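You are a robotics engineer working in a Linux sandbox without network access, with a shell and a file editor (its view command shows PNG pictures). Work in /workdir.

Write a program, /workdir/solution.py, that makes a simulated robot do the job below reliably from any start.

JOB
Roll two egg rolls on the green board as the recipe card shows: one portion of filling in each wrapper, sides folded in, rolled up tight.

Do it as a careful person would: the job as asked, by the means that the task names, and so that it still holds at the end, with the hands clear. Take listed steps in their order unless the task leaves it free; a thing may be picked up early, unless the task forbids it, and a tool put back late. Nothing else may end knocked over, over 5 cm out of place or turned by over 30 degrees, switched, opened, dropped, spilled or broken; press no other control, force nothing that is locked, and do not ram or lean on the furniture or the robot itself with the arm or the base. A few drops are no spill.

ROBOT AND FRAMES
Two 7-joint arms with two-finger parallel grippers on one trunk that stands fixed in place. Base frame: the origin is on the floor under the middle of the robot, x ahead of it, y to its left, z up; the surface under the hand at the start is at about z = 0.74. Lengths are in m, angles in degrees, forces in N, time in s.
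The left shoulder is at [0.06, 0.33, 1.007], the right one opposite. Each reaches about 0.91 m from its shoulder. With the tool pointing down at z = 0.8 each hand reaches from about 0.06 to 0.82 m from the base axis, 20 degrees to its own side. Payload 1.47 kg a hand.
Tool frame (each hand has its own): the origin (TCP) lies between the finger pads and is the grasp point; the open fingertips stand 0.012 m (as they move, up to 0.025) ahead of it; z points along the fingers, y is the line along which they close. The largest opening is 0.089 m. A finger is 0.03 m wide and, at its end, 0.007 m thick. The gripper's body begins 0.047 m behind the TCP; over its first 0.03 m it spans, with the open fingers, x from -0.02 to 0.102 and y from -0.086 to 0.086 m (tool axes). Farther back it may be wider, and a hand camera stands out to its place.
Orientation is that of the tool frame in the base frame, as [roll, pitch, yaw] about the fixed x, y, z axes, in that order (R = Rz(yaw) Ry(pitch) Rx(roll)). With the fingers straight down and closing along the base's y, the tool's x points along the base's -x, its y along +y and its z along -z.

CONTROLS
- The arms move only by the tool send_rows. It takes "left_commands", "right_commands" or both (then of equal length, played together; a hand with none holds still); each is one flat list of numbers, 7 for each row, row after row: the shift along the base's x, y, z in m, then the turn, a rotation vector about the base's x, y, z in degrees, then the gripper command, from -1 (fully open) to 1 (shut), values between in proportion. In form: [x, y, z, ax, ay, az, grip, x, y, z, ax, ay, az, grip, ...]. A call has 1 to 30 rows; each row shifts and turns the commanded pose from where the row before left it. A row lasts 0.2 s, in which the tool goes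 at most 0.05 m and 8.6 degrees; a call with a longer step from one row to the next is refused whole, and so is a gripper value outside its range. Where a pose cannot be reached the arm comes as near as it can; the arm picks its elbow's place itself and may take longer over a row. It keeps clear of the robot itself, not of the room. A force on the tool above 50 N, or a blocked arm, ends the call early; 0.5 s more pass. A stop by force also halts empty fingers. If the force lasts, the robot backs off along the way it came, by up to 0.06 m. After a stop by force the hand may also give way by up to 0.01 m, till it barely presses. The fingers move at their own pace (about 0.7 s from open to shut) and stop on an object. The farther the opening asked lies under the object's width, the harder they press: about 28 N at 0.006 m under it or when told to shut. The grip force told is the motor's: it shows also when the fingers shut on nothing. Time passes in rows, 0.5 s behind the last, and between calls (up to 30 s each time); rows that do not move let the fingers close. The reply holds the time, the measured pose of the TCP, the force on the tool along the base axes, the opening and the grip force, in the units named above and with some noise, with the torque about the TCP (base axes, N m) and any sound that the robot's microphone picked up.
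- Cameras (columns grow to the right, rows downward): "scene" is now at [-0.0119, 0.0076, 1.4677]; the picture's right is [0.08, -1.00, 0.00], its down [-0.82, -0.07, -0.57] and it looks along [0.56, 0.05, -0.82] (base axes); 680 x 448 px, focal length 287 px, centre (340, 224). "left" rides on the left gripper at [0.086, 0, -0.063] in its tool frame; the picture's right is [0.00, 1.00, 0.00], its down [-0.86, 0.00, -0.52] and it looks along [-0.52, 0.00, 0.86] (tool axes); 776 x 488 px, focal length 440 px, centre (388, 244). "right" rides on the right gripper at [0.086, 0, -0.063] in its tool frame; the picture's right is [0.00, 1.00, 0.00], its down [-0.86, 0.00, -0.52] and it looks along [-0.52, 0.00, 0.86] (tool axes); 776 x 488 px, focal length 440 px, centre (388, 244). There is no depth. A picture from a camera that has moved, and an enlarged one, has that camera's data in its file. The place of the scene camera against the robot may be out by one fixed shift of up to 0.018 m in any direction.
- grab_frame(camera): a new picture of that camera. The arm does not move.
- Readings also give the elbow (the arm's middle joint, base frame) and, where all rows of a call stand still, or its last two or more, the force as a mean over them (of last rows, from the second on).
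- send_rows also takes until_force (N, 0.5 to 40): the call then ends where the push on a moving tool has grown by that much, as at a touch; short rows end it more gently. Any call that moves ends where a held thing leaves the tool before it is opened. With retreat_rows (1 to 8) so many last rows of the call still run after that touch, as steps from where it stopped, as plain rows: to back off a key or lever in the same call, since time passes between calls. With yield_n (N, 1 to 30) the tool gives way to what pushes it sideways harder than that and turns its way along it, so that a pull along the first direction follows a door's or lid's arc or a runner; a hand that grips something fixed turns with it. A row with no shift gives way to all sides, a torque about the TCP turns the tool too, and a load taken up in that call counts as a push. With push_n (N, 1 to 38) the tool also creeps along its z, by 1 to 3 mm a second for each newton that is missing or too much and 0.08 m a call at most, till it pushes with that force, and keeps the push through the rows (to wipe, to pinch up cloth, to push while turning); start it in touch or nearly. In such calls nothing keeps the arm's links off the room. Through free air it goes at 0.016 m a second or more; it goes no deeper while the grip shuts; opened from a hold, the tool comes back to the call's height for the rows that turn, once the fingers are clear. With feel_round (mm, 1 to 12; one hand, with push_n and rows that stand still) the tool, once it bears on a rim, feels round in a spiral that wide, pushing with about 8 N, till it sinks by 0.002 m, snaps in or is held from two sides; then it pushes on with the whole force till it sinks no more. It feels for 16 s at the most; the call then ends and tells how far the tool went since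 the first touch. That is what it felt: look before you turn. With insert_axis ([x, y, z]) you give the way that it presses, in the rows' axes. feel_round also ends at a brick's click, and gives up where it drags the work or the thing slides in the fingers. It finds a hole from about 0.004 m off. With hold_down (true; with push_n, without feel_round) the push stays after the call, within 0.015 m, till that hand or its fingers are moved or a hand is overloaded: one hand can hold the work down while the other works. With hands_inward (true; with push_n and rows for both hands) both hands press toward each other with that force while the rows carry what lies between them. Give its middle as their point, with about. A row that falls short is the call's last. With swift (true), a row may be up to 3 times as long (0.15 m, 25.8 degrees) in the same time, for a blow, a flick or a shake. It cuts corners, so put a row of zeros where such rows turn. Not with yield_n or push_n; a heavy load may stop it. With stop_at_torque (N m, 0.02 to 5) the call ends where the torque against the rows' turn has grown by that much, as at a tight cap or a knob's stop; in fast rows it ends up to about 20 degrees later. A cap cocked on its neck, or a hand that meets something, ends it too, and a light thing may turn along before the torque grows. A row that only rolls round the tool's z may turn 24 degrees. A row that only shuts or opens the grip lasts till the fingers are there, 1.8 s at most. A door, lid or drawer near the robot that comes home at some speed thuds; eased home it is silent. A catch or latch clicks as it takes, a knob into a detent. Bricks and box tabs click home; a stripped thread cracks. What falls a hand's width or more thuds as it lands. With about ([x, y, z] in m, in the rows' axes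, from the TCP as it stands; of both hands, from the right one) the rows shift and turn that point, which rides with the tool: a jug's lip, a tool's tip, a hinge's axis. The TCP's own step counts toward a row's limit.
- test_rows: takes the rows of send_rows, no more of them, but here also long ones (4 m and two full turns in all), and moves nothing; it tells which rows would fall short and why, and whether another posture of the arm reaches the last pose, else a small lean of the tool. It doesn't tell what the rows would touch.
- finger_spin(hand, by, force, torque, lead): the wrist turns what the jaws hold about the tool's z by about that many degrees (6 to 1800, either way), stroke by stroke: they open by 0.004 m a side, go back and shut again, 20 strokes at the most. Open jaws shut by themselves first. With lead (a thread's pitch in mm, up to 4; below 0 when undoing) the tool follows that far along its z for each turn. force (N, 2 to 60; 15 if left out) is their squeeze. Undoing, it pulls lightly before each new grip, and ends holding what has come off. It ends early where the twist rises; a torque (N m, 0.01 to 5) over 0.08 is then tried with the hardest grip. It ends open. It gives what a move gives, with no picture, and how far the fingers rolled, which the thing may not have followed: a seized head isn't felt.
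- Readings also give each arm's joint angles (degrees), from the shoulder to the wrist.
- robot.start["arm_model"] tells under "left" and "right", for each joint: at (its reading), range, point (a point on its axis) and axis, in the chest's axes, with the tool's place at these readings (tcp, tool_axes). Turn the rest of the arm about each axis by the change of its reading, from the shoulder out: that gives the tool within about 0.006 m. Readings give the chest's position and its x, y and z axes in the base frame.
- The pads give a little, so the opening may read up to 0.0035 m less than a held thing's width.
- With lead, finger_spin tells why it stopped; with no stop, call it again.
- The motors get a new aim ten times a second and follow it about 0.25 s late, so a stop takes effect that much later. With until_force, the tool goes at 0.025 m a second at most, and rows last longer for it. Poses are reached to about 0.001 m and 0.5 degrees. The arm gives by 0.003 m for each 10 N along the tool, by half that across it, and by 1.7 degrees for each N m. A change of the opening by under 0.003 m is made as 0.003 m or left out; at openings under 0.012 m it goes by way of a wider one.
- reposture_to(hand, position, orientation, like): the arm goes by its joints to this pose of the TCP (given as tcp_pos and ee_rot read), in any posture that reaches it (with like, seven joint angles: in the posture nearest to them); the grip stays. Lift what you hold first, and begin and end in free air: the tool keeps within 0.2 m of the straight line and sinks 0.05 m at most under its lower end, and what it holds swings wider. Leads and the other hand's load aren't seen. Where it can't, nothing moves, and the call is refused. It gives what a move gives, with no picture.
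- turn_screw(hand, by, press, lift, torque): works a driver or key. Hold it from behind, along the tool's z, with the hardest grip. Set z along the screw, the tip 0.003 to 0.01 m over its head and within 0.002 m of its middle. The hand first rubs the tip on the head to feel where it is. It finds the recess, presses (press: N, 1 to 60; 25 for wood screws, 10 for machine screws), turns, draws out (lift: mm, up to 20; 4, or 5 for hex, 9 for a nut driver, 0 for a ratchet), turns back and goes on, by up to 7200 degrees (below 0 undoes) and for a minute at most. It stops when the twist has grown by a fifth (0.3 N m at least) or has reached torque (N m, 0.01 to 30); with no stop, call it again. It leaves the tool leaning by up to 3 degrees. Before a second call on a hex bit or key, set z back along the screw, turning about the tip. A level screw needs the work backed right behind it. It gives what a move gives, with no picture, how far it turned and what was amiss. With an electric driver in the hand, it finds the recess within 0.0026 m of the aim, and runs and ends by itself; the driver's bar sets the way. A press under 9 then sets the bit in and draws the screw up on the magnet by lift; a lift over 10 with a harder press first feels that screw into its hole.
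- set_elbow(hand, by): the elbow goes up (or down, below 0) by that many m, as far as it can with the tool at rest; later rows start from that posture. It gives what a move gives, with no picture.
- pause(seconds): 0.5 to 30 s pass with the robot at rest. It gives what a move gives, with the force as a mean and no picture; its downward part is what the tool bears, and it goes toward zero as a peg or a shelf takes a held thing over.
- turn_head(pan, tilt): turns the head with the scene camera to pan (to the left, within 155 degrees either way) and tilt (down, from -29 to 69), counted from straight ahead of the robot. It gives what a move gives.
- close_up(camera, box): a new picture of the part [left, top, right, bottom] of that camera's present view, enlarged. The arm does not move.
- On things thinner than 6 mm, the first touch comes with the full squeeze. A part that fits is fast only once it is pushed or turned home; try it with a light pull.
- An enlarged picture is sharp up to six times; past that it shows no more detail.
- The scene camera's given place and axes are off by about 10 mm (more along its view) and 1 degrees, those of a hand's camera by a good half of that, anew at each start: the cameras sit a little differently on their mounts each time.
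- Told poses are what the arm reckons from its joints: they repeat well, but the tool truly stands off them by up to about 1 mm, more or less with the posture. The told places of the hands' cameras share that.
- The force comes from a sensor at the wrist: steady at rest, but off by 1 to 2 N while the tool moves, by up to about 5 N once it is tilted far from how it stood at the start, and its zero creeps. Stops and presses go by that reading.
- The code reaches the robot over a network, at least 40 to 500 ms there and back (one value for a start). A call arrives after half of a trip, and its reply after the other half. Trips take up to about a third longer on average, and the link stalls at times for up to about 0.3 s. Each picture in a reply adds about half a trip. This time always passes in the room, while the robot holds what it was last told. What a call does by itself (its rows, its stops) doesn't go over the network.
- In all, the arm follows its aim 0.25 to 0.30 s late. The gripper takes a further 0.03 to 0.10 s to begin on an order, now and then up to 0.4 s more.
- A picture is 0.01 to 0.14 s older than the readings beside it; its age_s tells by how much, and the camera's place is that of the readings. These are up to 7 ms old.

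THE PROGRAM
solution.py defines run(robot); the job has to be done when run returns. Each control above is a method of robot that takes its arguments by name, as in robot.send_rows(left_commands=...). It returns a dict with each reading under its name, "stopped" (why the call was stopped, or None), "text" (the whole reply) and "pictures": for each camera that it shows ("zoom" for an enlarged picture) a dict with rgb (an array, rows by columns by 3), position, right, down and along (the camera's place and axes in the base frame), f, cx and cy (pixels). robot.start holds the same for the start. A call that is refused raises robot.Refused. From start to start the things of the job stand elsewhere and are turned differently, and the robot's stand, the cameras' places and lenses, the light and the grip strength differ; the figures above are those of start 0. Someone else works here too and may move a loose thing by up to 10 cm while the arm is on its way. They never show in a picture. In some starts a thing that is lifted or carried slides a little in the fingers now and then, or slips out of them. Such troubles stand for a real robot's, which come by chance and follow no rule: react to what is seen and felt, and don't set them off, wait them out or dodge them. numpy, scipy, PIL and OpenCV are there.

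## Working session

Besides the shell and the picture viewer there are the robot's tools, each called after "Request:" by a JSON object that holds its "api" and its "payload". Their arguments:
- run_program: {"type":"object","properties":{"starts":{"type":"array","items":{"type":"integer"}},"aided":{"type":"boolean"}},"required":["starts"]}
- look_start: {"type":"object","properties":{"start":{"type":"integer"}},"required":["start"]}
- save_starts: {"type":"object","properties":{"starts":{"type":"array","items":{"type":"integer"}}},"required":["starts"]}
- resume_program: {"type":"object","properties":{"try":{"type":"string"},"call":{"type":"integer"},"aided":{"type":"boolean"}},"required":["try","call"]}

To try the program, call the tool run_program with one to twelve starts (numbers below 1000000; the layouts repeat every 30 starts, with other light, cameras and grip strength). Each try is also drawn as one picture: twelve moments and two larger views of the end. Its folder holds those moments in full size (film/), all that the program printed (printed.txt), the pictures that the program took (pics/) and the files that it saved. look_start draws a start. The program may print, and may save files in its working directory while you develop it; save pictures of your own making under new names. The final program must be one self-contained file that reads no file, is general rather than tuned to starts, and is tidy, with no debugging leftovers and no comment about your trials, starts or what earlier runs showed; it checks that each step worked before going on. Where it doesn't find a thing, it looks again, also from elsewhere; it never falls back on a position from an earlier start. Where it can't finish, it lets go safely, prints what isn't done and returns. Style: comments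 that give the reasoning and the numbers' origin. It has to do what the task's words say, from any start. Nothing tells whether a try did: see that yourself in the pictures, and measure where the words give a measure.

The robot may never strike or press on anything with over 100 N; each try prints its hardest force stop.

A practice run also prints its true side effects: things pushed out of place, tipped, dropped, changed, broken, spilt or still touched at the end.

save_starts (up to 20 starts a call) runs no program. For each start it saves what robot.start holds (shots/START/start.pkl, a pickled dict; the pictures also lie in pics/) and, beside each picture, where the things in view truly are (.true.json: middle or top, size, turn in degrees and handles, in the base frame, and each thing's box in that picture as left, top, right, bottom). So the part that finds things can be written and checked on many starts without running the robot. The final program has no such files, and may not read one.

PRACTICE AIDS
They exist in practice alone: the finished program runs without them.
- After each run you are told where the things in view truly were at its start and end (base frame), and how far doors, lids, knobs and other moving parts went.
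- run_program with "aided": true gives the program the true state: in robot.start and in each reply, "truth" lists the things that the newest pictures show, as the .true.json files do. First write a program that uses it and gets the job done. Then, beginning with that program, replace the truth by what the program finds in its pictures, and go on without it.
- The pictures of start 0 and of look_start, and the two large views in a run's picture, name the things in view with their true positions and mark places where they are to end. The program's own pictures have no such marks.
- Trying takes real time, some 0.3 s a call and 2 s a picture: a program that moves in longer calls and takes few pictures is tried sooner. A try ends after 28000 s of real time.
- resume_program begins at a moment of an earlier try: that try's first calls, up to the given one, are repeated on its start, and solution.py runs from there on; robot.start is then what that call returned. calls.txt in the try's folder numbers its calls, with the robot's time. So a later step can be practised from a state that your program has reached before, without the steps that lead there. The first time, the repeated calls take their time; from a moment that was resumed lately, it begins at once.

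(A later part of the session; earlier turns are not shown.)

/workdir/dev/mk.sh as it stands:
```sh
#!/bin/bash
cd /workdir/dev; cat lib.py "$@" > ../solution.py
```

View /tmp/m.png

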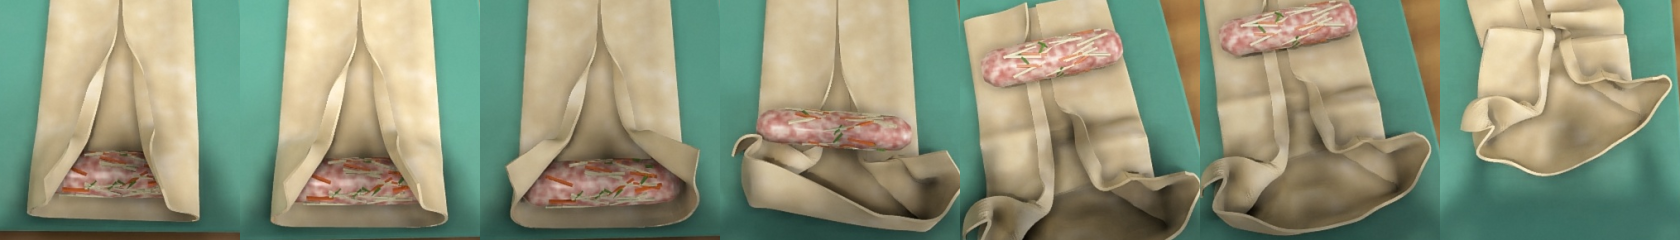

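```bash
cd /workdir/dev2 && ls && cat fin.sh mk.sh && sed -n 1,400p main.py
```

```text
an.py
an2.py
crop.py
devlayer.py
e1.py
e2.py
e3.py
ed.py
ends.py
f.sh
fin.sh
gr.py
k1.py
k2.py
k3.py
main.py
main_v1.py
main_v2.py
main_v3.py
main_v4.py
main_v5.py
main_v6.py
mk.sh
pk.sh
r.py
row.sh
side.py
states.py
states_gen.py
t1.py
t2.py
t3.py
t4.py
t5.py
undef.py
v.sh
x_a.py
x_b.py
x_c.py
x_f.py
x_g.py
x_grip.py
x_k.py
x_p.py
x_r.py
x_t.py
x_u.py
#!/bin/bash
cd /workdir/dev2; python3 - <<'PY'
s=open('main.py').read()
s=s.replace("    def note(self, what, **things):\n        pass\n\n","")
s=''.join(l for l in s.splitlines(True) if 'self.note(' not in l)
compile(s,'solution.py','exec')
open('../solution.py','w').write(s)
PY
#!/bin/bash
cd /workdir/dev2; cat main.py devlayer.py "$@" > ../solution.py; python3 -m pyflakes main.py 2>/dev/null; python3 -c "import ast;ast.parse(open('/workdir/solution.py').read())"
"""Roll two egg rolls on the green board, by the four steps of the recipe card.

1. A filling is laid across each wrapper, near its front edge.
2. Each side of the wrapper is pinched up and folded to the middle, and the folds are pressed flat.
3. The hand is laid nearly level on the front of the packet and rolls it away from the robot, as a
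   plank rolls a log, stroke by stroke.
4. Short strokes go on till the seam lies underneath.

A hand camera looks after every step, and what it shows decides the next. Lengths are in m, angles
in degrees, forces in N.
"""
import itertools
import re

import cv2
import numpy as np
from scipy.optimize import least_squares
from scipy.spatial.transform import Rotation

UP = np.array([0.0, 0.0, 1.0])

# Sizes of the things. Two square wrappers lie side by side, evenly about the board's middle.
TABLE_Z = 0.74
BOARD_HALF = np.array([0.14, 0.265])
BOARD_THICK = 0.012
BOARD_Z = TABLE_Z + BOARD_THICK
DISH_Z = TABLE_Z + 0.005
SHEET = 0.215
SHEET_THICK = 0.002
SHEET_PITCH = 0.25
FILLING_HEIGHT = 0.023                      # it is 0.095 long and 0.029 wide

# Sizes that follow from them.
FRONT_GAP = 0.0265                          # front edge to filling's middle: a lip of 0.012 to tuck under
FOLDED_HALF = 0.055                         # sides that meet in the middle halve the wrapper's width
ROLL_RADIUS = 0.019                         # the filling's mean radius and three layers of wrapper
CLOSED = 0.06                               # a roll is 0.05 across, so one shorter than this has no tail
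STATIONS = np.arange(-0.09, 0.091, 0.01)    # where along a wrapper its sides are measured

# The robot.
WIDEST = 0.0888
FINGER_HALF = 0.015
CAMERA_IN_TOOL = np.array([0.086, 0.0, -0.063])
REACH = 0.68                                # level distance from the shoulder, fingers down, with some to spare
NEAREST_X = 0.29                            # any nearer, and a level hand's wrist comes up against the trunk
WRIST_BEHIND = 0.24                         # from the fingertips back to the wrist's joints
CLEAR_Z = BOARD_Z + 0.085                   # the tallest thing on the board, a standing flap, is 0.06 high
PARKED_POSTURE = [0, -45, -30, 140, -20, 80, -20]
LEVEL_POSTURE = [67, 10, 5, 145, -95, 70, 150]

# Fingers that come off soft dough also end a call with these words, though nothing was lost.
LET_GO = 'left the tool'


class GiveUp(Exception):
    """A step failed and there is no safe way to go on with it."""


# ---------------------------------------------------------------- geometry

def attitude(angles):
    """Tool orientation for (yaw, pitch, roll). All zero is fingers down; pitch -90 is fingers ahead."""
    return Rotation.from_euler('ZYX', angles, degrees=True).as_matrix() @ np.diag([1.0, -1.0, -1.0])


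def tip_ahead(opening):
    """How far the fingertips stand ahead of the TCP: they swing on links, from 0.012 (open) to 0.025."""
    sideways = 0.0355 - (WIDEST - opening) / 2
    return np.sqrt(0.055 ** 2 - sideways ** 2) - 0.030


def tcp_for(point, angles, opening, offset=0.0):
    """TCP that puts the middle of the fingertips (or a point offset along tool x) at point."""
    return point - attitude(angles) @ [offset, 0.0, tip_ahead(opening)]


def nearest_turn(angle, to, period):
    """The angle, give or take whole periods, that lies nearest to another."""
    return to + (angle - to + period / 2) % period - period / 2


def slope(x, y):
    """Median slope over all pairs, which ears and notches in an outline do not sway."""
    i, j = np.triu_indices(len(x), 1)
    return np.median((y[j] - y[i]) / (x[j] - x[i]))


class Frame:
    """A place and a heading: u runs the way of rolling, v to its left."""

    def __init__(self, origin, yaw):
        self.origin, self.yaw = np.array(origin, float), float(yaw)
        self.u = np.array([np.cos(np.radians(yaw)), np.sin(np.radians(yaw)), 0.0])
        self.v = np.cross(UP, self.u)

    def at(self, u=0.0, v=0.0, z=0.0):
        return self.origin + np.multiply.outer(u, self.u) + np.multiply.outer(v, self.v) + z * UP

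    def local(self, points):
        return (points - self.origin) @ np.stack([self.u, self.v], 1)

    def moved(self, u=0.0, v=0.0, turn=0.0, z=0.0):
        return Frame(self.at(u, v, z), self.yaw + turn)

    def gap_to(self, other):
        return np.linalg.norm(self.local(other.origin))


# ---------------------------------------------------------------- seeing

def morph(mask, operation, size):
    disc = cv2.getStructuringElement(cv2.MORPH_ELLIPSE, (size, size))
    return cv2.morphologyEx(mask.astype(np.uint8), operation, disc) > 0


def blobs(mask, least):
    """The connected parts of mask that have at least so many cells, largest first."""
    _, labels, stats, _ = cv2.connectedComponentsWithStats(mask.astype(np.uint8))
    areas = stats[1:, cv2.CC_STAT_AREA]
    return [labels == i + 1 for i in np.argsort(-areas) if areas[i] >= least]


def hull(mask):
    """Mask of the convex hull round all but the specks of mask."""
    inside, parts = np.zeros(mask.shape, np.uint8), blobs(mask, 400)
    if parts:
        cells = np.argwhere(np.any(parts, axis=0))[:, ::-1]
        cv2.fillConvexPoly(inside, cv2.convexHull(cells.astype(np.int32)), 1)
    return inside > 0


class View:
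    """A picture with its camera; mount is the camera's shift and turn off its told pose."""

    def __init__(self, picture, mount=np.zeros(6)):
        self.picture = picture
        told = np.array([picture['right'], picture['down'], picture['along']]).T
        self.eye = np.array(picture['position']) + told @ mount[:3]
        self.axes = told @ Rotation.from_rotvec(mount[3:]).as_matrix()
        self.focal, self.centre = picture['f'], np.array([picture['cx'], picture['cy']]) - 0.5

    def pixels(self, points):
        local = (points - self.eye) @ self.axes
        return self.centre + self.focal * local[..., :2] / np.maximum(local[..., 2:], 1e-3)

    def ground(self, pixels, z):
        """Where the pixels' rays meet the level z."""
        rays = np.c_[(pixels - self.centre) / self.focal, np.ones(len(pixels))] @ self.axes.T
        return self.eye + rays * (z - self.eye[2]) / rays[:, 2:]


class Plan:
    """A view redrawn from above on the level of a frame, in cells of 1 mm: rows along u, columns along v."""

    def __init__(self, view, frame, half):
        self.frame, self.half = frame, np.array(half)
        u, v = np.meshgrid(*[np.arange(-h, h, 0.001) for h in half], indexing='ij')
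        pixels = view.pixels(frame.at(u, v)).astype(np.float32)
        rgb = cv2.remap(np.array(view.picture['rgb'], np.float32), pixels, None, cv2.INTER_LINEAR)
        red, green, blue = np.log(cv2.GaussianBlur(rgb, (0, 0), 0.8) + 4).transpose(2, 0, 1)
        # Colour ratios hold in light and shade. ln(R/G) is -0.5 on the board, 0.1 on a wrapper.
        self.board = (red - green < -0.2) & (green - blue > -0.15)
        # The fingers are nearly black, as is all outside the picture.
        self.lit = green > np.log(48)
        # Pink: red over green, less the yellowness that wrapper and wood have too.
        self.pink = red - green - 0.6 * (green - blue)

    def metres(self, cells):
        return np.asarray(cells) * 0.001 - self.half

    def rectangle(self, mask):
        """Frame (u along the short side, heading ahead) and sides of the least box round mask."""
        corners = self.metres(cv2.boxPoints(cv2.minAreaRect(np.argwhere(mask).astype(np.float32))))
        sides = sorted([corners[1] - corners[0], corners[2] - corners[1]], key=np.linalg.norm)
        turn = nearest_turn(np.degrees(np.arctan2(sides[0][1], sides[0][0])), 0, 180)
        return self.frame.moved(*corners.mean(0), turn), np.linalg.norm(sides, axis=1)

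    def dough(self):
        """Mask of the wrapper nearest the plan's middle, or None. Even rolled up it covers 5000 cells."""
        pieces = blobs(morph(hull(self.board) & self.lit & ~self.board, cv2.MORPH_OPEN, 5), 3000)
        middle = self.half * 1000
        return min(pieces, key=lambda piece: np.linalg.norm(np.argwhere(piece).mean(0) - middle), default=None)

    def pink_mask(self):
        """Cells that are pinker than what lies around them (a filling: by 0.1 to 0.3), and by how much."""
        smooth = cv2.GaussianBlur(np.where(self.lit, np.maximum(self.pink, -0.05), 0), (0, 0), 1.5)
        levels = np.clip((smooth + 0.1) * 500, 0, 255).astype(np.uint8)
        # A median over three times the filling's width gives the ground, whatever the colour cast.
        excess = (levels.astype(float) - cv2.medianBlur(levels, 91)) / 500
        # Closing bridges the shreds of green and white in the meat.
        return morph((excess > 0.07) & self.lit, cv2.MORPH_CLOSE, 11), excess

    def fillings(self):
        """Frames of all pink things of a filling's size, v along their length."""
        mask, excess = self.pink_mask()
        found = []
        for blob in blobs(morph(mask, cv2.MORPH_OPEN, 5), 1000):
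            frame, (width, length) = self.rectangle(blob)
            if 0.018 < width < 0.045 and 0.075 < length < 0.115 and np.percentile(excess[blob], 85) > 0.12:
                found.append(frame)
        return found


def sheet_outline(view, guess):
    """First fit of a flat wrapper near guess and the pixels where it borders on the board, or None."""
    plan = Plan(view, guess.moved(z=SHEET_THICK / 2), (0.2, 0.2))
    sheet = plan.dough()
    if sheet is None or not 0.8 < sheet.sum() * 1e-6 / SHEET ** 2 < 1.15:
        return None
    frame, _ = plan.rectangle(sheet)
    border = (sheet & morph(plan.board, cv2.MORPH_DILATE, 3)) | (plan.board & morph(sheet, cv2.MORPH_DILATE, 3))
    pixels = view.pixels(plan.frame.at(*plan.metres(np.argwhere(border)[::4]).T))
    return Frame(frame.at(z=-SHEET_THICK / 2), nearest_turn(frame.yaw, guess.yaw, 90)), pixels


def fit_square(views, outlines, start, mount=None):
    """Fit the wrapper's square to its outline in some views, and the camera's mount if none is given.

    Returns the frame, the mount and the typical miss.
    """
    spread = np.array([0.005] * 3 + [0.01] * 3)   # a hand camera sits off by 5 mm and 0.01 rad

    def unpack(x):
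        return start.moved(x[0], x[1], 100 * x[2]), x[3:] if mount is None else mount

    def misses(x):
        frame, camera = unpack(x)
        points = [View(view.picture, camera).ground(pixels, BOARD_Z + SHEET_THICK / 2)
                  for view, pixels in zip(views, outlines)]
        return np.abs(frame.local(np.vstack(points))).max(1) - SHEET / 2

    def costs(x):
        # Neighbouring pixels err alike, so all together count as 60 readings good to 1 mm. Far
        # misses count less.
        off = misses(x) / 0.001
        return np.r_[off / (1 + off ** 2) ** 0.25 * np.sqrt(60 / len(off)), unpack(x)[1] / spread]

    best = least_squares(costs, np.zeros(9 if mount is None else 3), x_scale=0.01).x
    return (*unpack(best), np.percentile(np.abs(misses(best)), 75))


def side_gaps(view, sheet, side):
    """The wrapper's frame, and how far out from its middle line one side (1 left, -1 right) lies at STATIONS.

    Folding drags the wrapper about, so the frame is taken anew from the far edge and the other side.
    """
    plan = Plan(view, sheet.moved(z=SHEET_THICK), (0.2, 0.2))
    mask = plan.dough()
    if mask is None:
        raise GiveUp('the wrapper is out of sight')
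    u, v = plan.metres(np.argwhere(mask)).T
    this, other = [np.array([np.max(way * v[np.abs(u - a) < 0.003], initial=0) for a in STATIONS])
                   for way in (side, -side)]
    other_is_flat = np.median(other) > 0.085
    middle = side * ((SHEET / 2 if other_is_flat else FOLDED_HALF) - other)
    turn = slope(STATIONS, middle)
    shift = np.median(middle - turn * STATIONS)
    far = np.median([np.max(u[np.abs(v - shift - b) < 0.003], initial=0) for b in (-0.03, 0, 0.03)])
    return sheet.moved(far - SHEET / 2, shift, np.degrees(turn)), this - side * (shift + turn * STATIONS)


class Packet:
    """A folded or part-rolled wrapper as seen from above, found from a guess at its frame and length.

    frame: at the middle of its near end, heading along it. length: from there to the far edge.
    width: across the filling. tail_off: v of the far edge's middle. pink: (u, v) of bare filling.
    """

    def __init__(self, view, frame, length):
        # Each pass redraws the view square to the heading that the last one found.
        for _ in range(3):
            # The outline that counts is that of the roll, at about the filling's middle height.
            plan = Plan(view, frame.moved(u=length / 2, z=0.015), (0.2, 0.16))
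            mask = plan.dough()
            if mask is None:
                raise GiveUp('the wrapper is out of sight')
            cells = np.argwhere(mask)
            u, v = plan.metres(cells).T
            head = v[u < np.percentile(u, 0.5) + 0.05]
            middle = (head.min() + head.max()) / 2
            # The ends of the roll are ragged, so near and far edge are taken from the middle 0.07.
            columns = np.unique(cells[np.abs(v - middle) < 0.035, 1])[::2]
            if len(columns) < 20:
                raise GiveUp('the wrapper is out of shape')
            first = mask[:, columns].argmax(0)
            last = len(mask) - 1 - mask[::-1, columns].argmax(0)
            # A long packet shows its heading best by its centre line, a short one by its near edge.
            rows = np.arange(int(np.median(first)) + 10, int(np.median(last)) - 10, 2)
            if len(rows) > 80:
                turn = slope(rows, np.array([np.flatnonzero(mask[row]).mean() for row in rows]))
            else:
                turn = -slope(columns, first)
            near, far = np.median([first, last], axis=1) * 0.001 - plan.half[0]
            # The far edge lies on the board, so it is sighted down to that level.
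            edge = view.ground(view.pixels(plan.frame.at(far, middle))[None], BOARD_Z + 2 * SHEET_THICK)[0]
            frame = plan.frame.moved(near, middle, np.degrees(np.arctan(turn)), z=-0.015)
            length = frame.local(edge)[0]
        self.frame, self.length = frame, length
        self.width = head.max() - head.min()
        self.tail_off = np.mean(v[u > far - 0.02]) - middle
        spots = blobs(plan.pink_mask()[0] & mask, 400)
        self.pink = frame.local(plan.frame.at(*plan.metres(np.argwhere(spots[0])).T)) if spots else None

    def corners(self):
        return [self.frame.at(u, v) for u in (0, self.length) for v in (-self.width / 2, self.width / 2)]


# ---------------------------------------------------------------- moving

class Hand:
    """One arm with its camera."""

    def __init__(self, robot, side):
        self.robot, self.side, self.reading = robot, side, robot.start
        self.sign = 1 if side == 'left' else -1
        self.shoulder = np.array(robot.start['chest position']) + robot.start['arm_model'][side]['point'][0]
        # The last joint is at mid range at yaw 0, which the left hand nears from below and the
        # right from above.
        self.angles = np.array([nearest_turn(self.read('ee_rot')[2], -180 * self.sign, 360), 0.0, 0.0])
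        self.opening = WIDEST
        self.mount = np.zeros(6)
        self.parked = self.level = False

    def read(self, name):
        return np.array(self.reading[f'{self.side}_{name}'])

    @property
    def pos(self):
        return self.read('tcp_pos')

    @property
    def rot(self):
        return Rotation.from_euler('xyz', self.read('ee_rot'), degrees=True).as_matrix()

    @property
    def tip(self):
        return self.pos + self.rot[:, 2] * tip_ahead(self.read('width'))

    def reaches(self, point):
        return 0.2 < np.linalg.norm((point - self.shoulder)[:2]) < REACH

    def turn_to(self, angles):
        return np.degrees(Rotation.from_matrix(attitude(angles) @ self.rot.T).magnitude())

    def send(self, steps, **options):
        """Play steps (shift, turn, opening); returns why they were stopped, or None."""
        self.parked = False
        rows = [[*shift, *turn, np.clip(1 - 2 * opening / WIDEST, -1, 1)] for shift, turn, opening in steps]
        self.opening = steps[-1][2]
        for first in range(0, len(rows), 30):
            commands = np.ravel(rows[first:first + 30]).tolist()
            try:
                self.reading = self.robot.send_rows(**{f'{self.side}_commands': commands}, **options)
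            except self.robot.Refused as refusal:
                raise GiveUp(f'the {self.side} arm refused a move: {refusal}') from None
            if self.reading['stopped']:
                return self.reading['stopped']
        return None

    def steps_through(self, poses, start=None):
        """Steps through poses (TCP, angles, opening), from start or else the present pose."""
        steps = []
        pos, rot = (self.pos, self.rot) if start is None else (start[0], attitude(start[1]))
        for target, angles, opening in poses:
            turn = Rotation.from_matrix(attitude(angles) @ rot.T).as_rotvec(degrees=True)
            steps.append((target - pos, turn, opening))
            pos, rot = target, attitude(angles)
        return steps

    def follow(self, route):
        """Go along the legs (TCP, angles, opening, metres a row) that route() gives; a stop asks it anew."""
        for _ in range(5):
            turned = Rotation.from_matrix(self.rot @ attitude((0, 0, 0))).as_euler('ZYX', degrees=True)
            turned[0] = nearest_turn(turned[0], self.angles[0], 360)
            self.angles = turned
            poses = [(self.pos, turned, self.opening)]
            for *end, step in route():
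                start = poses[-1]
                # A row may turn by 8.6 degrees, and the fingers go 0.025 in its time.
                count = int(max(np.linalg.norm(end[0] - start[0]) / step, np.linalg.norm(end[1] - start[1]) / 7.5,
                                abs(end[2] - start[2]) / 0.015)) + 1
                # Later legs begin with a row at rest, which keeps the lagging arm from cutting corners.
                poses += [tuple(a + (b - a) * t for a, b in zip(start, end))
                          for t in np.linspace(0, 1, count + 1)[len(poses) == 1:]]
            stopped = self.send(self.steps_through(poses[1:]))
            target, angles, _ = poses[-1]
            self.angles = min((pose[1] for pose in poses), key=self.turn_to)
            if stopped and LET_GO not in stopped:
                raise GiveUp(f'the {self.side} arm met something: {stopped}')
            if not stopped and np.linalg.norm(target - self.pos) < 0.004 and self.turn_to(angles) < 3:
                self.angles = angles
                return
        raise GiveUp(f'the {self.side} arm does not reach {np.round(target, 3)}')

    def move(self, target, angles=None, opening=None, step=0.04):
        """Go straight to a pose; what is left out stays as it is."""
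        leg = (target, np.array(self.angles if angles is None else angles, float),
               self.opening if opening is None else opening, step)
        self.follow(lambda: [leg])
```

```bash
cd /workdir/dev2 && sed -n 400,760p main.py
```

```text
    def grip(self, *openings):
        """Stand still and go through these openings, one a row."""
        self.send([(np.zeros(3), np.zeros(3), opening) for opening in openings])

    def touch(self, depth, force):
        """Sink by depth at the most, till the push grows by force; tells whether it did."""
        floor = self.pos[2] - depth
        for _ in range(3):
            depth = self.pos[2] - floor
            # A stop takes effect a row late, so the rows are short: 2 mm.
            count = max(int(np.ceil(depth / 0.002)), 1)
            stopped = self.send([(-UP * depth / count, np.zeros(3), self.opening)] * count, until_force=force)
            if not stopped or LET_GO not in stopped:
                break
        return stopped is not None

    def press(self, force, shift=np.zeros(3), turn=0.0, rows=3, opening=None):
        """Shift and turn (about the vertical) in so many rows while pushing straight down."""
        openings = np.linspace(self.opening, self.opening if opening is None else opening, rows + 1)[1:]
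        self.push_through([(shift / rows, UP * turn / rows, width) for width in openings], force)
        self.angles = self.angles + [turn, 0, 0]

    def push_through(self, steps, force):
        """Play steps while pushing straight down; after a harmless stop, go on with the next row."""
        while steps:
            stopped = self.send(steps[:30], push_n=float(force), insert_axis=[0, 0, -1])
            if stopped and LET_GO not in stopped:
                raise GiveUp(f'the {self.side} arm met something: {stopped}')
            row = re.search(r'row (\d+)', stopped or '')
            steps = steps[max(int(row[1]), 1) if row else 30:]

    def travel(self, target, angles, opening=WIDEST, safe_z=TABLE_Z + 0.11):
        """Up, across and down, so that the fingers clear all that lies on the table."""
        angles = np.array(angles, float)
        if (angles[1] < -45) != self.level:
            self.change_posture()

        def route():
            legs = []
            if np.linalg.norm((target - self.pos)[:2]) > 0.004 or self.turn_to(angles) > 3:
                if self.pos[2] < safe_z - 0.005:
                    legs.append((np.r_[self.pos[:2], safe_z], self.angles, self.opening, 0.03))
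                legs.append((np.r_[target[:2], max(target[2], safe_z)], angles, opening, 0.04))
            return legs + [(target, angles, opening, 0.02)]

        self.follow(route)

    def change_posture(self):
        """Go from fingers down to fingers ahead or back, in the free room in front of the robot."""
        porch, ahead = np.array([0.35, 0.0, TABLE_Z + 0.21]), np.array([0.0, -72.0, 0.0])
        self.travel(porch, ahead if self.level else (0, 0, 0), safe_z=TABLE_Z + 0.15)
        if self.level:
            self.move(porch, (0, 0, 0))
        # Left to itself the arm would hang its wrist into the table or swing its elbow back into the
        # head's mast. The level posture has both on top, and rows keep them there.
        elif not self.reposture(porch, ahead, LEVEL_POSTURE):
            self.move(porch, ahead)
        self.level = not self.level

    def reposture(self, target, angles, joints):
        """Go by the joints to a pose, in the posture nearest to joints; tells whether it could."""
        orientation = Rotation.from_matrix(attitude(angles)).as_euler('xyz', degrees=True)
        try:
            self.reading = self.robot.reposture_to(hand=self.side, position=target.tolist(),
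                                                   orientation=orientation.tolist(), like=joints)
        except self.robot.Refused:
            return False
        self.angles = np.array(angles, float)
        return True

    def park(self):
        """Go out of the head's view and the other arm's way."""
        if self.parked:
            return
        # Things are only ever held low over the table, so this is the place to let go of them.
        if self.opening < 0.04:
            self.grip(0.045, 0.045)
        place = np.array([0.27, 0.53 * self.sign, TABLE_Z + 0.28])
        try:
            self.travel(place, (0, 0, 0), safe_z=TABLE_Z + 0.17)
        except GiveUp:
            if not self.reposture(place, (0, 0, 0), PARKED_POSTURE):
                raise
        self.parked, self.level = True, False

    def look(self, eye=None, angles=None):
        """A view from here, or with the camera at eye."""
        if eye is not None:
            self.travel(eye - attitude(angles) @ CAMERA_IN_TOOL, angles)
        return View(self.robot.grab_frame(camera=self.side)['pictures'][self.side], self.mount)

    def look_at_sheet(self, frame, yaw=None):
        """A view from 0.3 over frame, which takes in a whole wrapper between and beyond the fingers."""
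        yaw = frame.yaw if yaw is None else yaw
        return self.look(Frame(frame.origin, yaw).at(u=0.06, z=0.3), (yaw, -15, 0))


# ---------------------------------------------------------------- the job

class Cook:
    """The recipe. Wrapper 0 is the right one, wrapper 1 the left."""

    def __init__(self, robot):
        self.robot = robot
        self.hands = [Hand(robot, 'left'), Hand(robot, 'right')]
        self.board = None
        self.sheets = {}        # frames of the flat wrappers
        self.placed = {}        # fillings that lie where they belong
        self.leads = []         # places where other fillings were seen
        self.searches = itertools.cycle([(self.overview, 0), (self.survey, -0.02), (self.survey, 0.1),
                                         (self.overview, 1), (self.overview, 2), (self.overview, 3)])
        self.packets = {}       # the folded wrappers as last seen
        self.index = 0          # the wrapper being folded or rolled

    def note(self, what, **things):
        pass

    def use(self, hand):
        """One hand works at a time; the other is parked."""
        for other in self.hands:
            if other is not hand:
                other.park()
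        return hand

    def nearest_hand(self, point):
        return min(self.hands, key=lambda hand: np.linalg.norm(point - hand.shoulder))

    # -- finding the board and the wrappers

    def overview(self, aim):
        """Plan of the table from the head, turned one of four ways (0: as it stands)."""
        self.use(None)
        if aim:
            self.robot.turn_head(pan=(0, -25, 25)[aim - 1], tilt=52)
        view = View(self.robot.grab_frame(camera='scene')['pictures']['scene'])
        # The plan spans all that the hands can reach.
        return Plan(view, Frame([0.52, 0.05, BOARD_Z], 0), (0.42, 0.65))

    def survey(self, ahead):
        """Plan, from the right hand, of the table beyond the board's right end."""
        spot = self.board.moved(ahead, -0.4)
        return Plan(self.use(self.hands[1]).look_at_sheet(spot), spot, (0.25, 0.3))

    def find_board(self, wanted):
        """Find the board, and on it the flat wrappers that are wanted, to within the head's 0.03."""
        for plan in map(self.overview, range(4)):
            # Beside two wrappers of 46000 cells each, 56000 cells of the board show.
            for green in blobs(plan.board, 20000)[:1]:
                board, size = plan.rectangle(green)
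                patches = blobs(morph(hull(green) & ~green, cv2.MORPH_OPEN, 15), 30000)
                frames = [plan.rectangle(patch)[0] for patch in patches]
                sheets = {int(board.local(f.origin)[1] > 0): Frame(f.origin, nearest_turn(f.yaw, board.yaw, 90))
                          for f in frames}
                if np.abs(size - 2 * BOARD_HALF).max() < 0.04 and all(index in sheets for index in wanted):
                    self.board = board
                    self.sheets.update({index: sheets[index] for index in wanted})
                    self.leads = self.free_fillings(plan, board)
                    return
        raise GiveUp('the green board with its wrappers is not in sight')

    def put_sheet(self, index, frame):
        """Take a wrapper's place from a hand camera, and with it the board's, which is then good to 2 mm."""
        self.sheets[index] = frame
        self.board = frame.moved(v=(0.5 - index) * SHEET_PITCH)

    def calibrate(self, hand, index):
        """Find how the hand's camera sits: its error turns with the hand, and the wrapper does not."""
        self.use(hand)
        for _ in range(3):
            guess = self.sheets[index]
            way = guess.origin - hand.shoulder
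            bearing = np.degrees(np.arctan2(way[1], way[0]))
            views = [hand.look_at_sheet(guess, bearing + turn) for turn in (-75, 0, 75)]
            found = [sheet_outline(view, guess) for view in views]
            if all(found):
                frame, mount, miss = fit_square(views, [pixels for _, pixels in found], found[1][0])
                # A pixel spans 0.7 mm here.
                if miss < 0.0012:
                    hand.mount = mount
                    self.note('calibrated', hand=hand, frame=frame, miss=miss)
                    self.put_sheet(index, frame)
                    return
            self.find_board([index])
        raise GiveUp(f'the {hand.side} camera does not make out a wrapper')

    def measure_sheet(self, hand, index):
        """Find a flat wrapper's place anew; returns the view."""
        self.use(hand)
        for _ in range(3):
            view = hand.look_at_sheet(self.sheets[index])
            found = sheet_outline(view, self.sheets[index])
            if found:
                frame, _, miss = fit_square([view], [found[1]], found[0], hand.mount)
                if miss < 0.002:
                    self.put_sheet(index, frame)
                    self.note('sheet', frame=frame, miss=miss)
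                    return view
            self.find_board([index])
        raise GiveUp('the wrapper does not lie flat and in sight')

    # -- step 1: filling near the front

    def floor_under(self, point):
        """Height of what a filling lies on there: a wrapper, or the dish."""
        return BOARD_Z + SHEET_THICK if (np.abs(self.board.local(point)) < BOARD_HALF).all() else DISH_Z

    def free_fillings(self, plan, near):
        """The fillings in a plan that are in reach and not yet in place, the nearest to a frame first."""
        found = [f for f in plan.fillings() if all(f.gap_to(other) > 0.05 for other in self.placed.values())
                 and any(hand.reaches(f.origin) for hand in self.hands)]
        return sorted(found, key=near.gap_to)

    def next_lead(self):
        """A place where a filling was seen. With none left, the head and the right hand search in turn."""
        for _ in range(7):
            if self.leads:
                return self.leads.pop(0)
            search, where = next(self.searches)
            self.leads = self.free_fillings(search(where), self.board)
        raise GiveUp('no filling is in sight')

    def look_for_strays(self):
        """A filling is not where it should be: what the head sees now goes before the older leads."""
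        seen = self.free_fillings(self.overview(0), self.board)
        self.leads = seen + [old for old in self.leads if all(old.gap_to(new) > 0.04 for new in seen)]

    @staticmethod
    def grip_angles(hand, frame):
        """Fingers across a filling; of the two ways round, that with the camera toward the other arm."""
        return nearest_turn(frame.yaw + 90, -60 * hand.sign, 180), 0, 0

    def hover(self, hand, filling):
        """Go over the filling nearest to this one's place; returns it as seen from there, or None."""
        self.use(hand)
        for _ in range(3):
            floor = self.floor_under(filling.origin)
            hand.travel(np.r_[filling.origin[:2], floor + 0.11], self.grip_angles(hand, filling))
            below = Frame(np.r_[filling.origin[:2], floor + FILLING_HEIGHT / 2], filling.yaw)
            # The plan is wide enough for a filling that someone has moved by 0.1.
            found = self.free_fillings(Plan(hand.look(), below, (0.16, 0.16)), below)
            if not found:
                self.look_for_strays()
                break
            filling = found[0]
            self.note('filling', frame=filling)
            # Only from nearly straight above does the filling's own height not shift it.
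            if filling.gap_to(below) < 0.03:
                return filling
            if not hand.reaches(filling.origin):
                self.leads.insert(0, filling)
                break
        return None

    def grasp(self, hand, filling, firmly):
        """Take the filling across its middle; tells whether the fingers feel it."""
        floor, angles = self.floor_under(filling.origin), self.grip_angles(hand, filling)
        # An opening of 0.048 leaves 0.01 a side, and fits between two fillings in the dish.
        hand.move(tcp_for(filling.at(z=0.025), angles, 0.048), angles, 0.048)
        # The tips grow by 2 mm as they shut, so they stop 4 mm over the floor.
        if hand.touch(hand.tip[2] - floor - 0.004, 1.5):
            hand.move(hand.pos + 0.002 * UP)
        # If they stopped far higher, they stand on something.
        if hand.tip[2] < floor + 0.014:
            # A filling dents from 7 N on, and jaws that meet more than 3 N squeeze with 20 N. So they come
            # in by their least step of 3 mm, and aim 0.7 mm narrower each time till they just feel it.
            # The narrowest openings are for a filling that stands on edge.
            hand.grip(0.04, 0.036)
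            for opening in np.arange(0.0267, 0.0205, -0.0007):
                hand.grip(opening + 0.0062, opening + 0.0031, opening)
                self.note('grip', hand=hand)
                # A hard squeeze eases off as the filling gives, so it is read again.
                if hand.read('grasp_force') > 4:
                    hand.grip(opening, opening)
                if hand.read('grasp_force') > (1.05 if firmly else 0.65):
                    return True
        hand.grip(0.045)
        return False

    def carry(self, hand, filling, goal, firmly):
        """Take the filling to goal. It goes low, so that a slip does no harm; the next look shows one."""
        if self.grasp(hand, filling, firmly):
            over_floor = hand.tip[2] - self.floor_under(hand.tip)
            angles = np.array(self.grip_angles(hand, goal))
            down = tcp_for(goal.at(z=SHEET_THICK + over_floor + 0.0005), angles, hand.opening)
            # This just clears the dish's rim and another filling.
            high = down[2] + 0.032
            hand.follow(lambda: [(np.r_[hand.pos[:2], high], hand.angles, hand.opening, 0.015),
                                 (np.r_[down[:2], high], angles, hand.opening, 0.025)])
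            hand.touch(hand.pos[2] - down[2], 2.5)
            hand.grip(0.032, 0.038, 0.045)
        hand.move(hand.pos + 0.06 * UP, step=0.02)

    def fetch(self, goal, viewer, firmly):
        """Follow the leads to a filling and carry it to goal, by way of the other wrapper if need be."""
        for _ in range(8):
            lead = self.next_lead()
            hand = min((hand for hand in self.hands if hand.reaches(lead.origin)),
                       key=lambda hand: (not hand.reaches(goal.origin), hand is not viewer))
            filling = self.hover(hand, lead)
            if filling is None:
                continue
            # Should the carry fail, the filling is most likely still here.
            self.leads.insert(0, filling)
            if hand.reaches(goal.origin):
                self.carry(hand, filling, goal, firmly)
                return
            if self.placed:
                break
            # Only the other hand reaches the goal: set the filling down where both do.
            relay = goal.moved(v=hand.sign * SHEET_PITCH)
            self.carry(hand, filling, relay, firmly)
            self.leads.insert(0, relay)
        raise GiveUp('no filling can be brought to the wrapper')

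    def fill(self, index):
        """See to it that one filling lies across the wrapper near its front; returns the last view."""
        def on_sheet(filling):
            return np.abs(self.sheets[index].local(filling.origin)).max() < SHEET / 2 + 0.02

        self.placed.pop(index, None)
        mended = 0
        for attempt in range(12):
            viewer = self.nearest_hand(self.sheets[index].origin)
            view = self.measure_sheet(viewer, index)
            goal = self.sheets[index].moved(u=FRONT_GAP - SHEET / 2)
            plan = Plan(view, self.sheets[index].moved(z=SHEET_THICK + FILLING_HEIGHT / 2), (0.2, 0.2))
            lying = [f for f in self.free_fillings(plan, goal) if on_sheet(f)]
            if lying:
                self.leads = [f for f in self.leads if not on_sheet(f)]
                off, skew = goal.local(lying[0].origin), nearest_turn(lying[0].yaw - goal.yaw, 0, 180)
                self.note('placed', frame=lying[0], off=off, skew=skew)
                # The folds leave 7 mm at each end, and this slanting view errs by 3 mm. Each new grip
                # may dent the filling, so the bar drops.
                if max(*np.abs(off) / 0.005, abs(skew) / 4) < 1 + 0.3 * mended:
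                    self.placed[index] = lying[0]
                    return view
                mended += 1
                self.leads = lying + self.leads
            elif attempt:
                self.look_for_strays()
            self.fetch(goal, viewer, firmly=attempt > 1 and not lying)
        raise GiveUp('the filling would not stay in its place')

    # -- step 2: fold both sides in

    def pinch_and_fold(self, hand, edge, side, gap, inside):
        """Fold in a side (1 left, -1 right) whose edge is at that frame, gap from the middle line.

        One finger stands on the wrapper, by inside from the edge, the other on the board beside it. As
        they shut, the wrapper buckles up between them. Tells whether they held it.
        """
        out = side * edge.v
        opening = 0.034
        # Leaning by 2 degrees lifts the inner finger by about the wrapper's thickness.
        angles = np.array([edge.yaw, 0, -side * 2])
        hand.travel(tcp_for(edge.at(v=side * (opening / 2 - inside), z=0.008), angles, opening), angles, opening)
        hand.touch(0.012, 2)
        hand.press(4, rows=2)
        # The hand moves inward as it shuts, so that the inner finger stands still and holds the wrapper.
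        hand.press(4, -out * (opening - 0.008) / 2, rows=4, opening=0.008)
```

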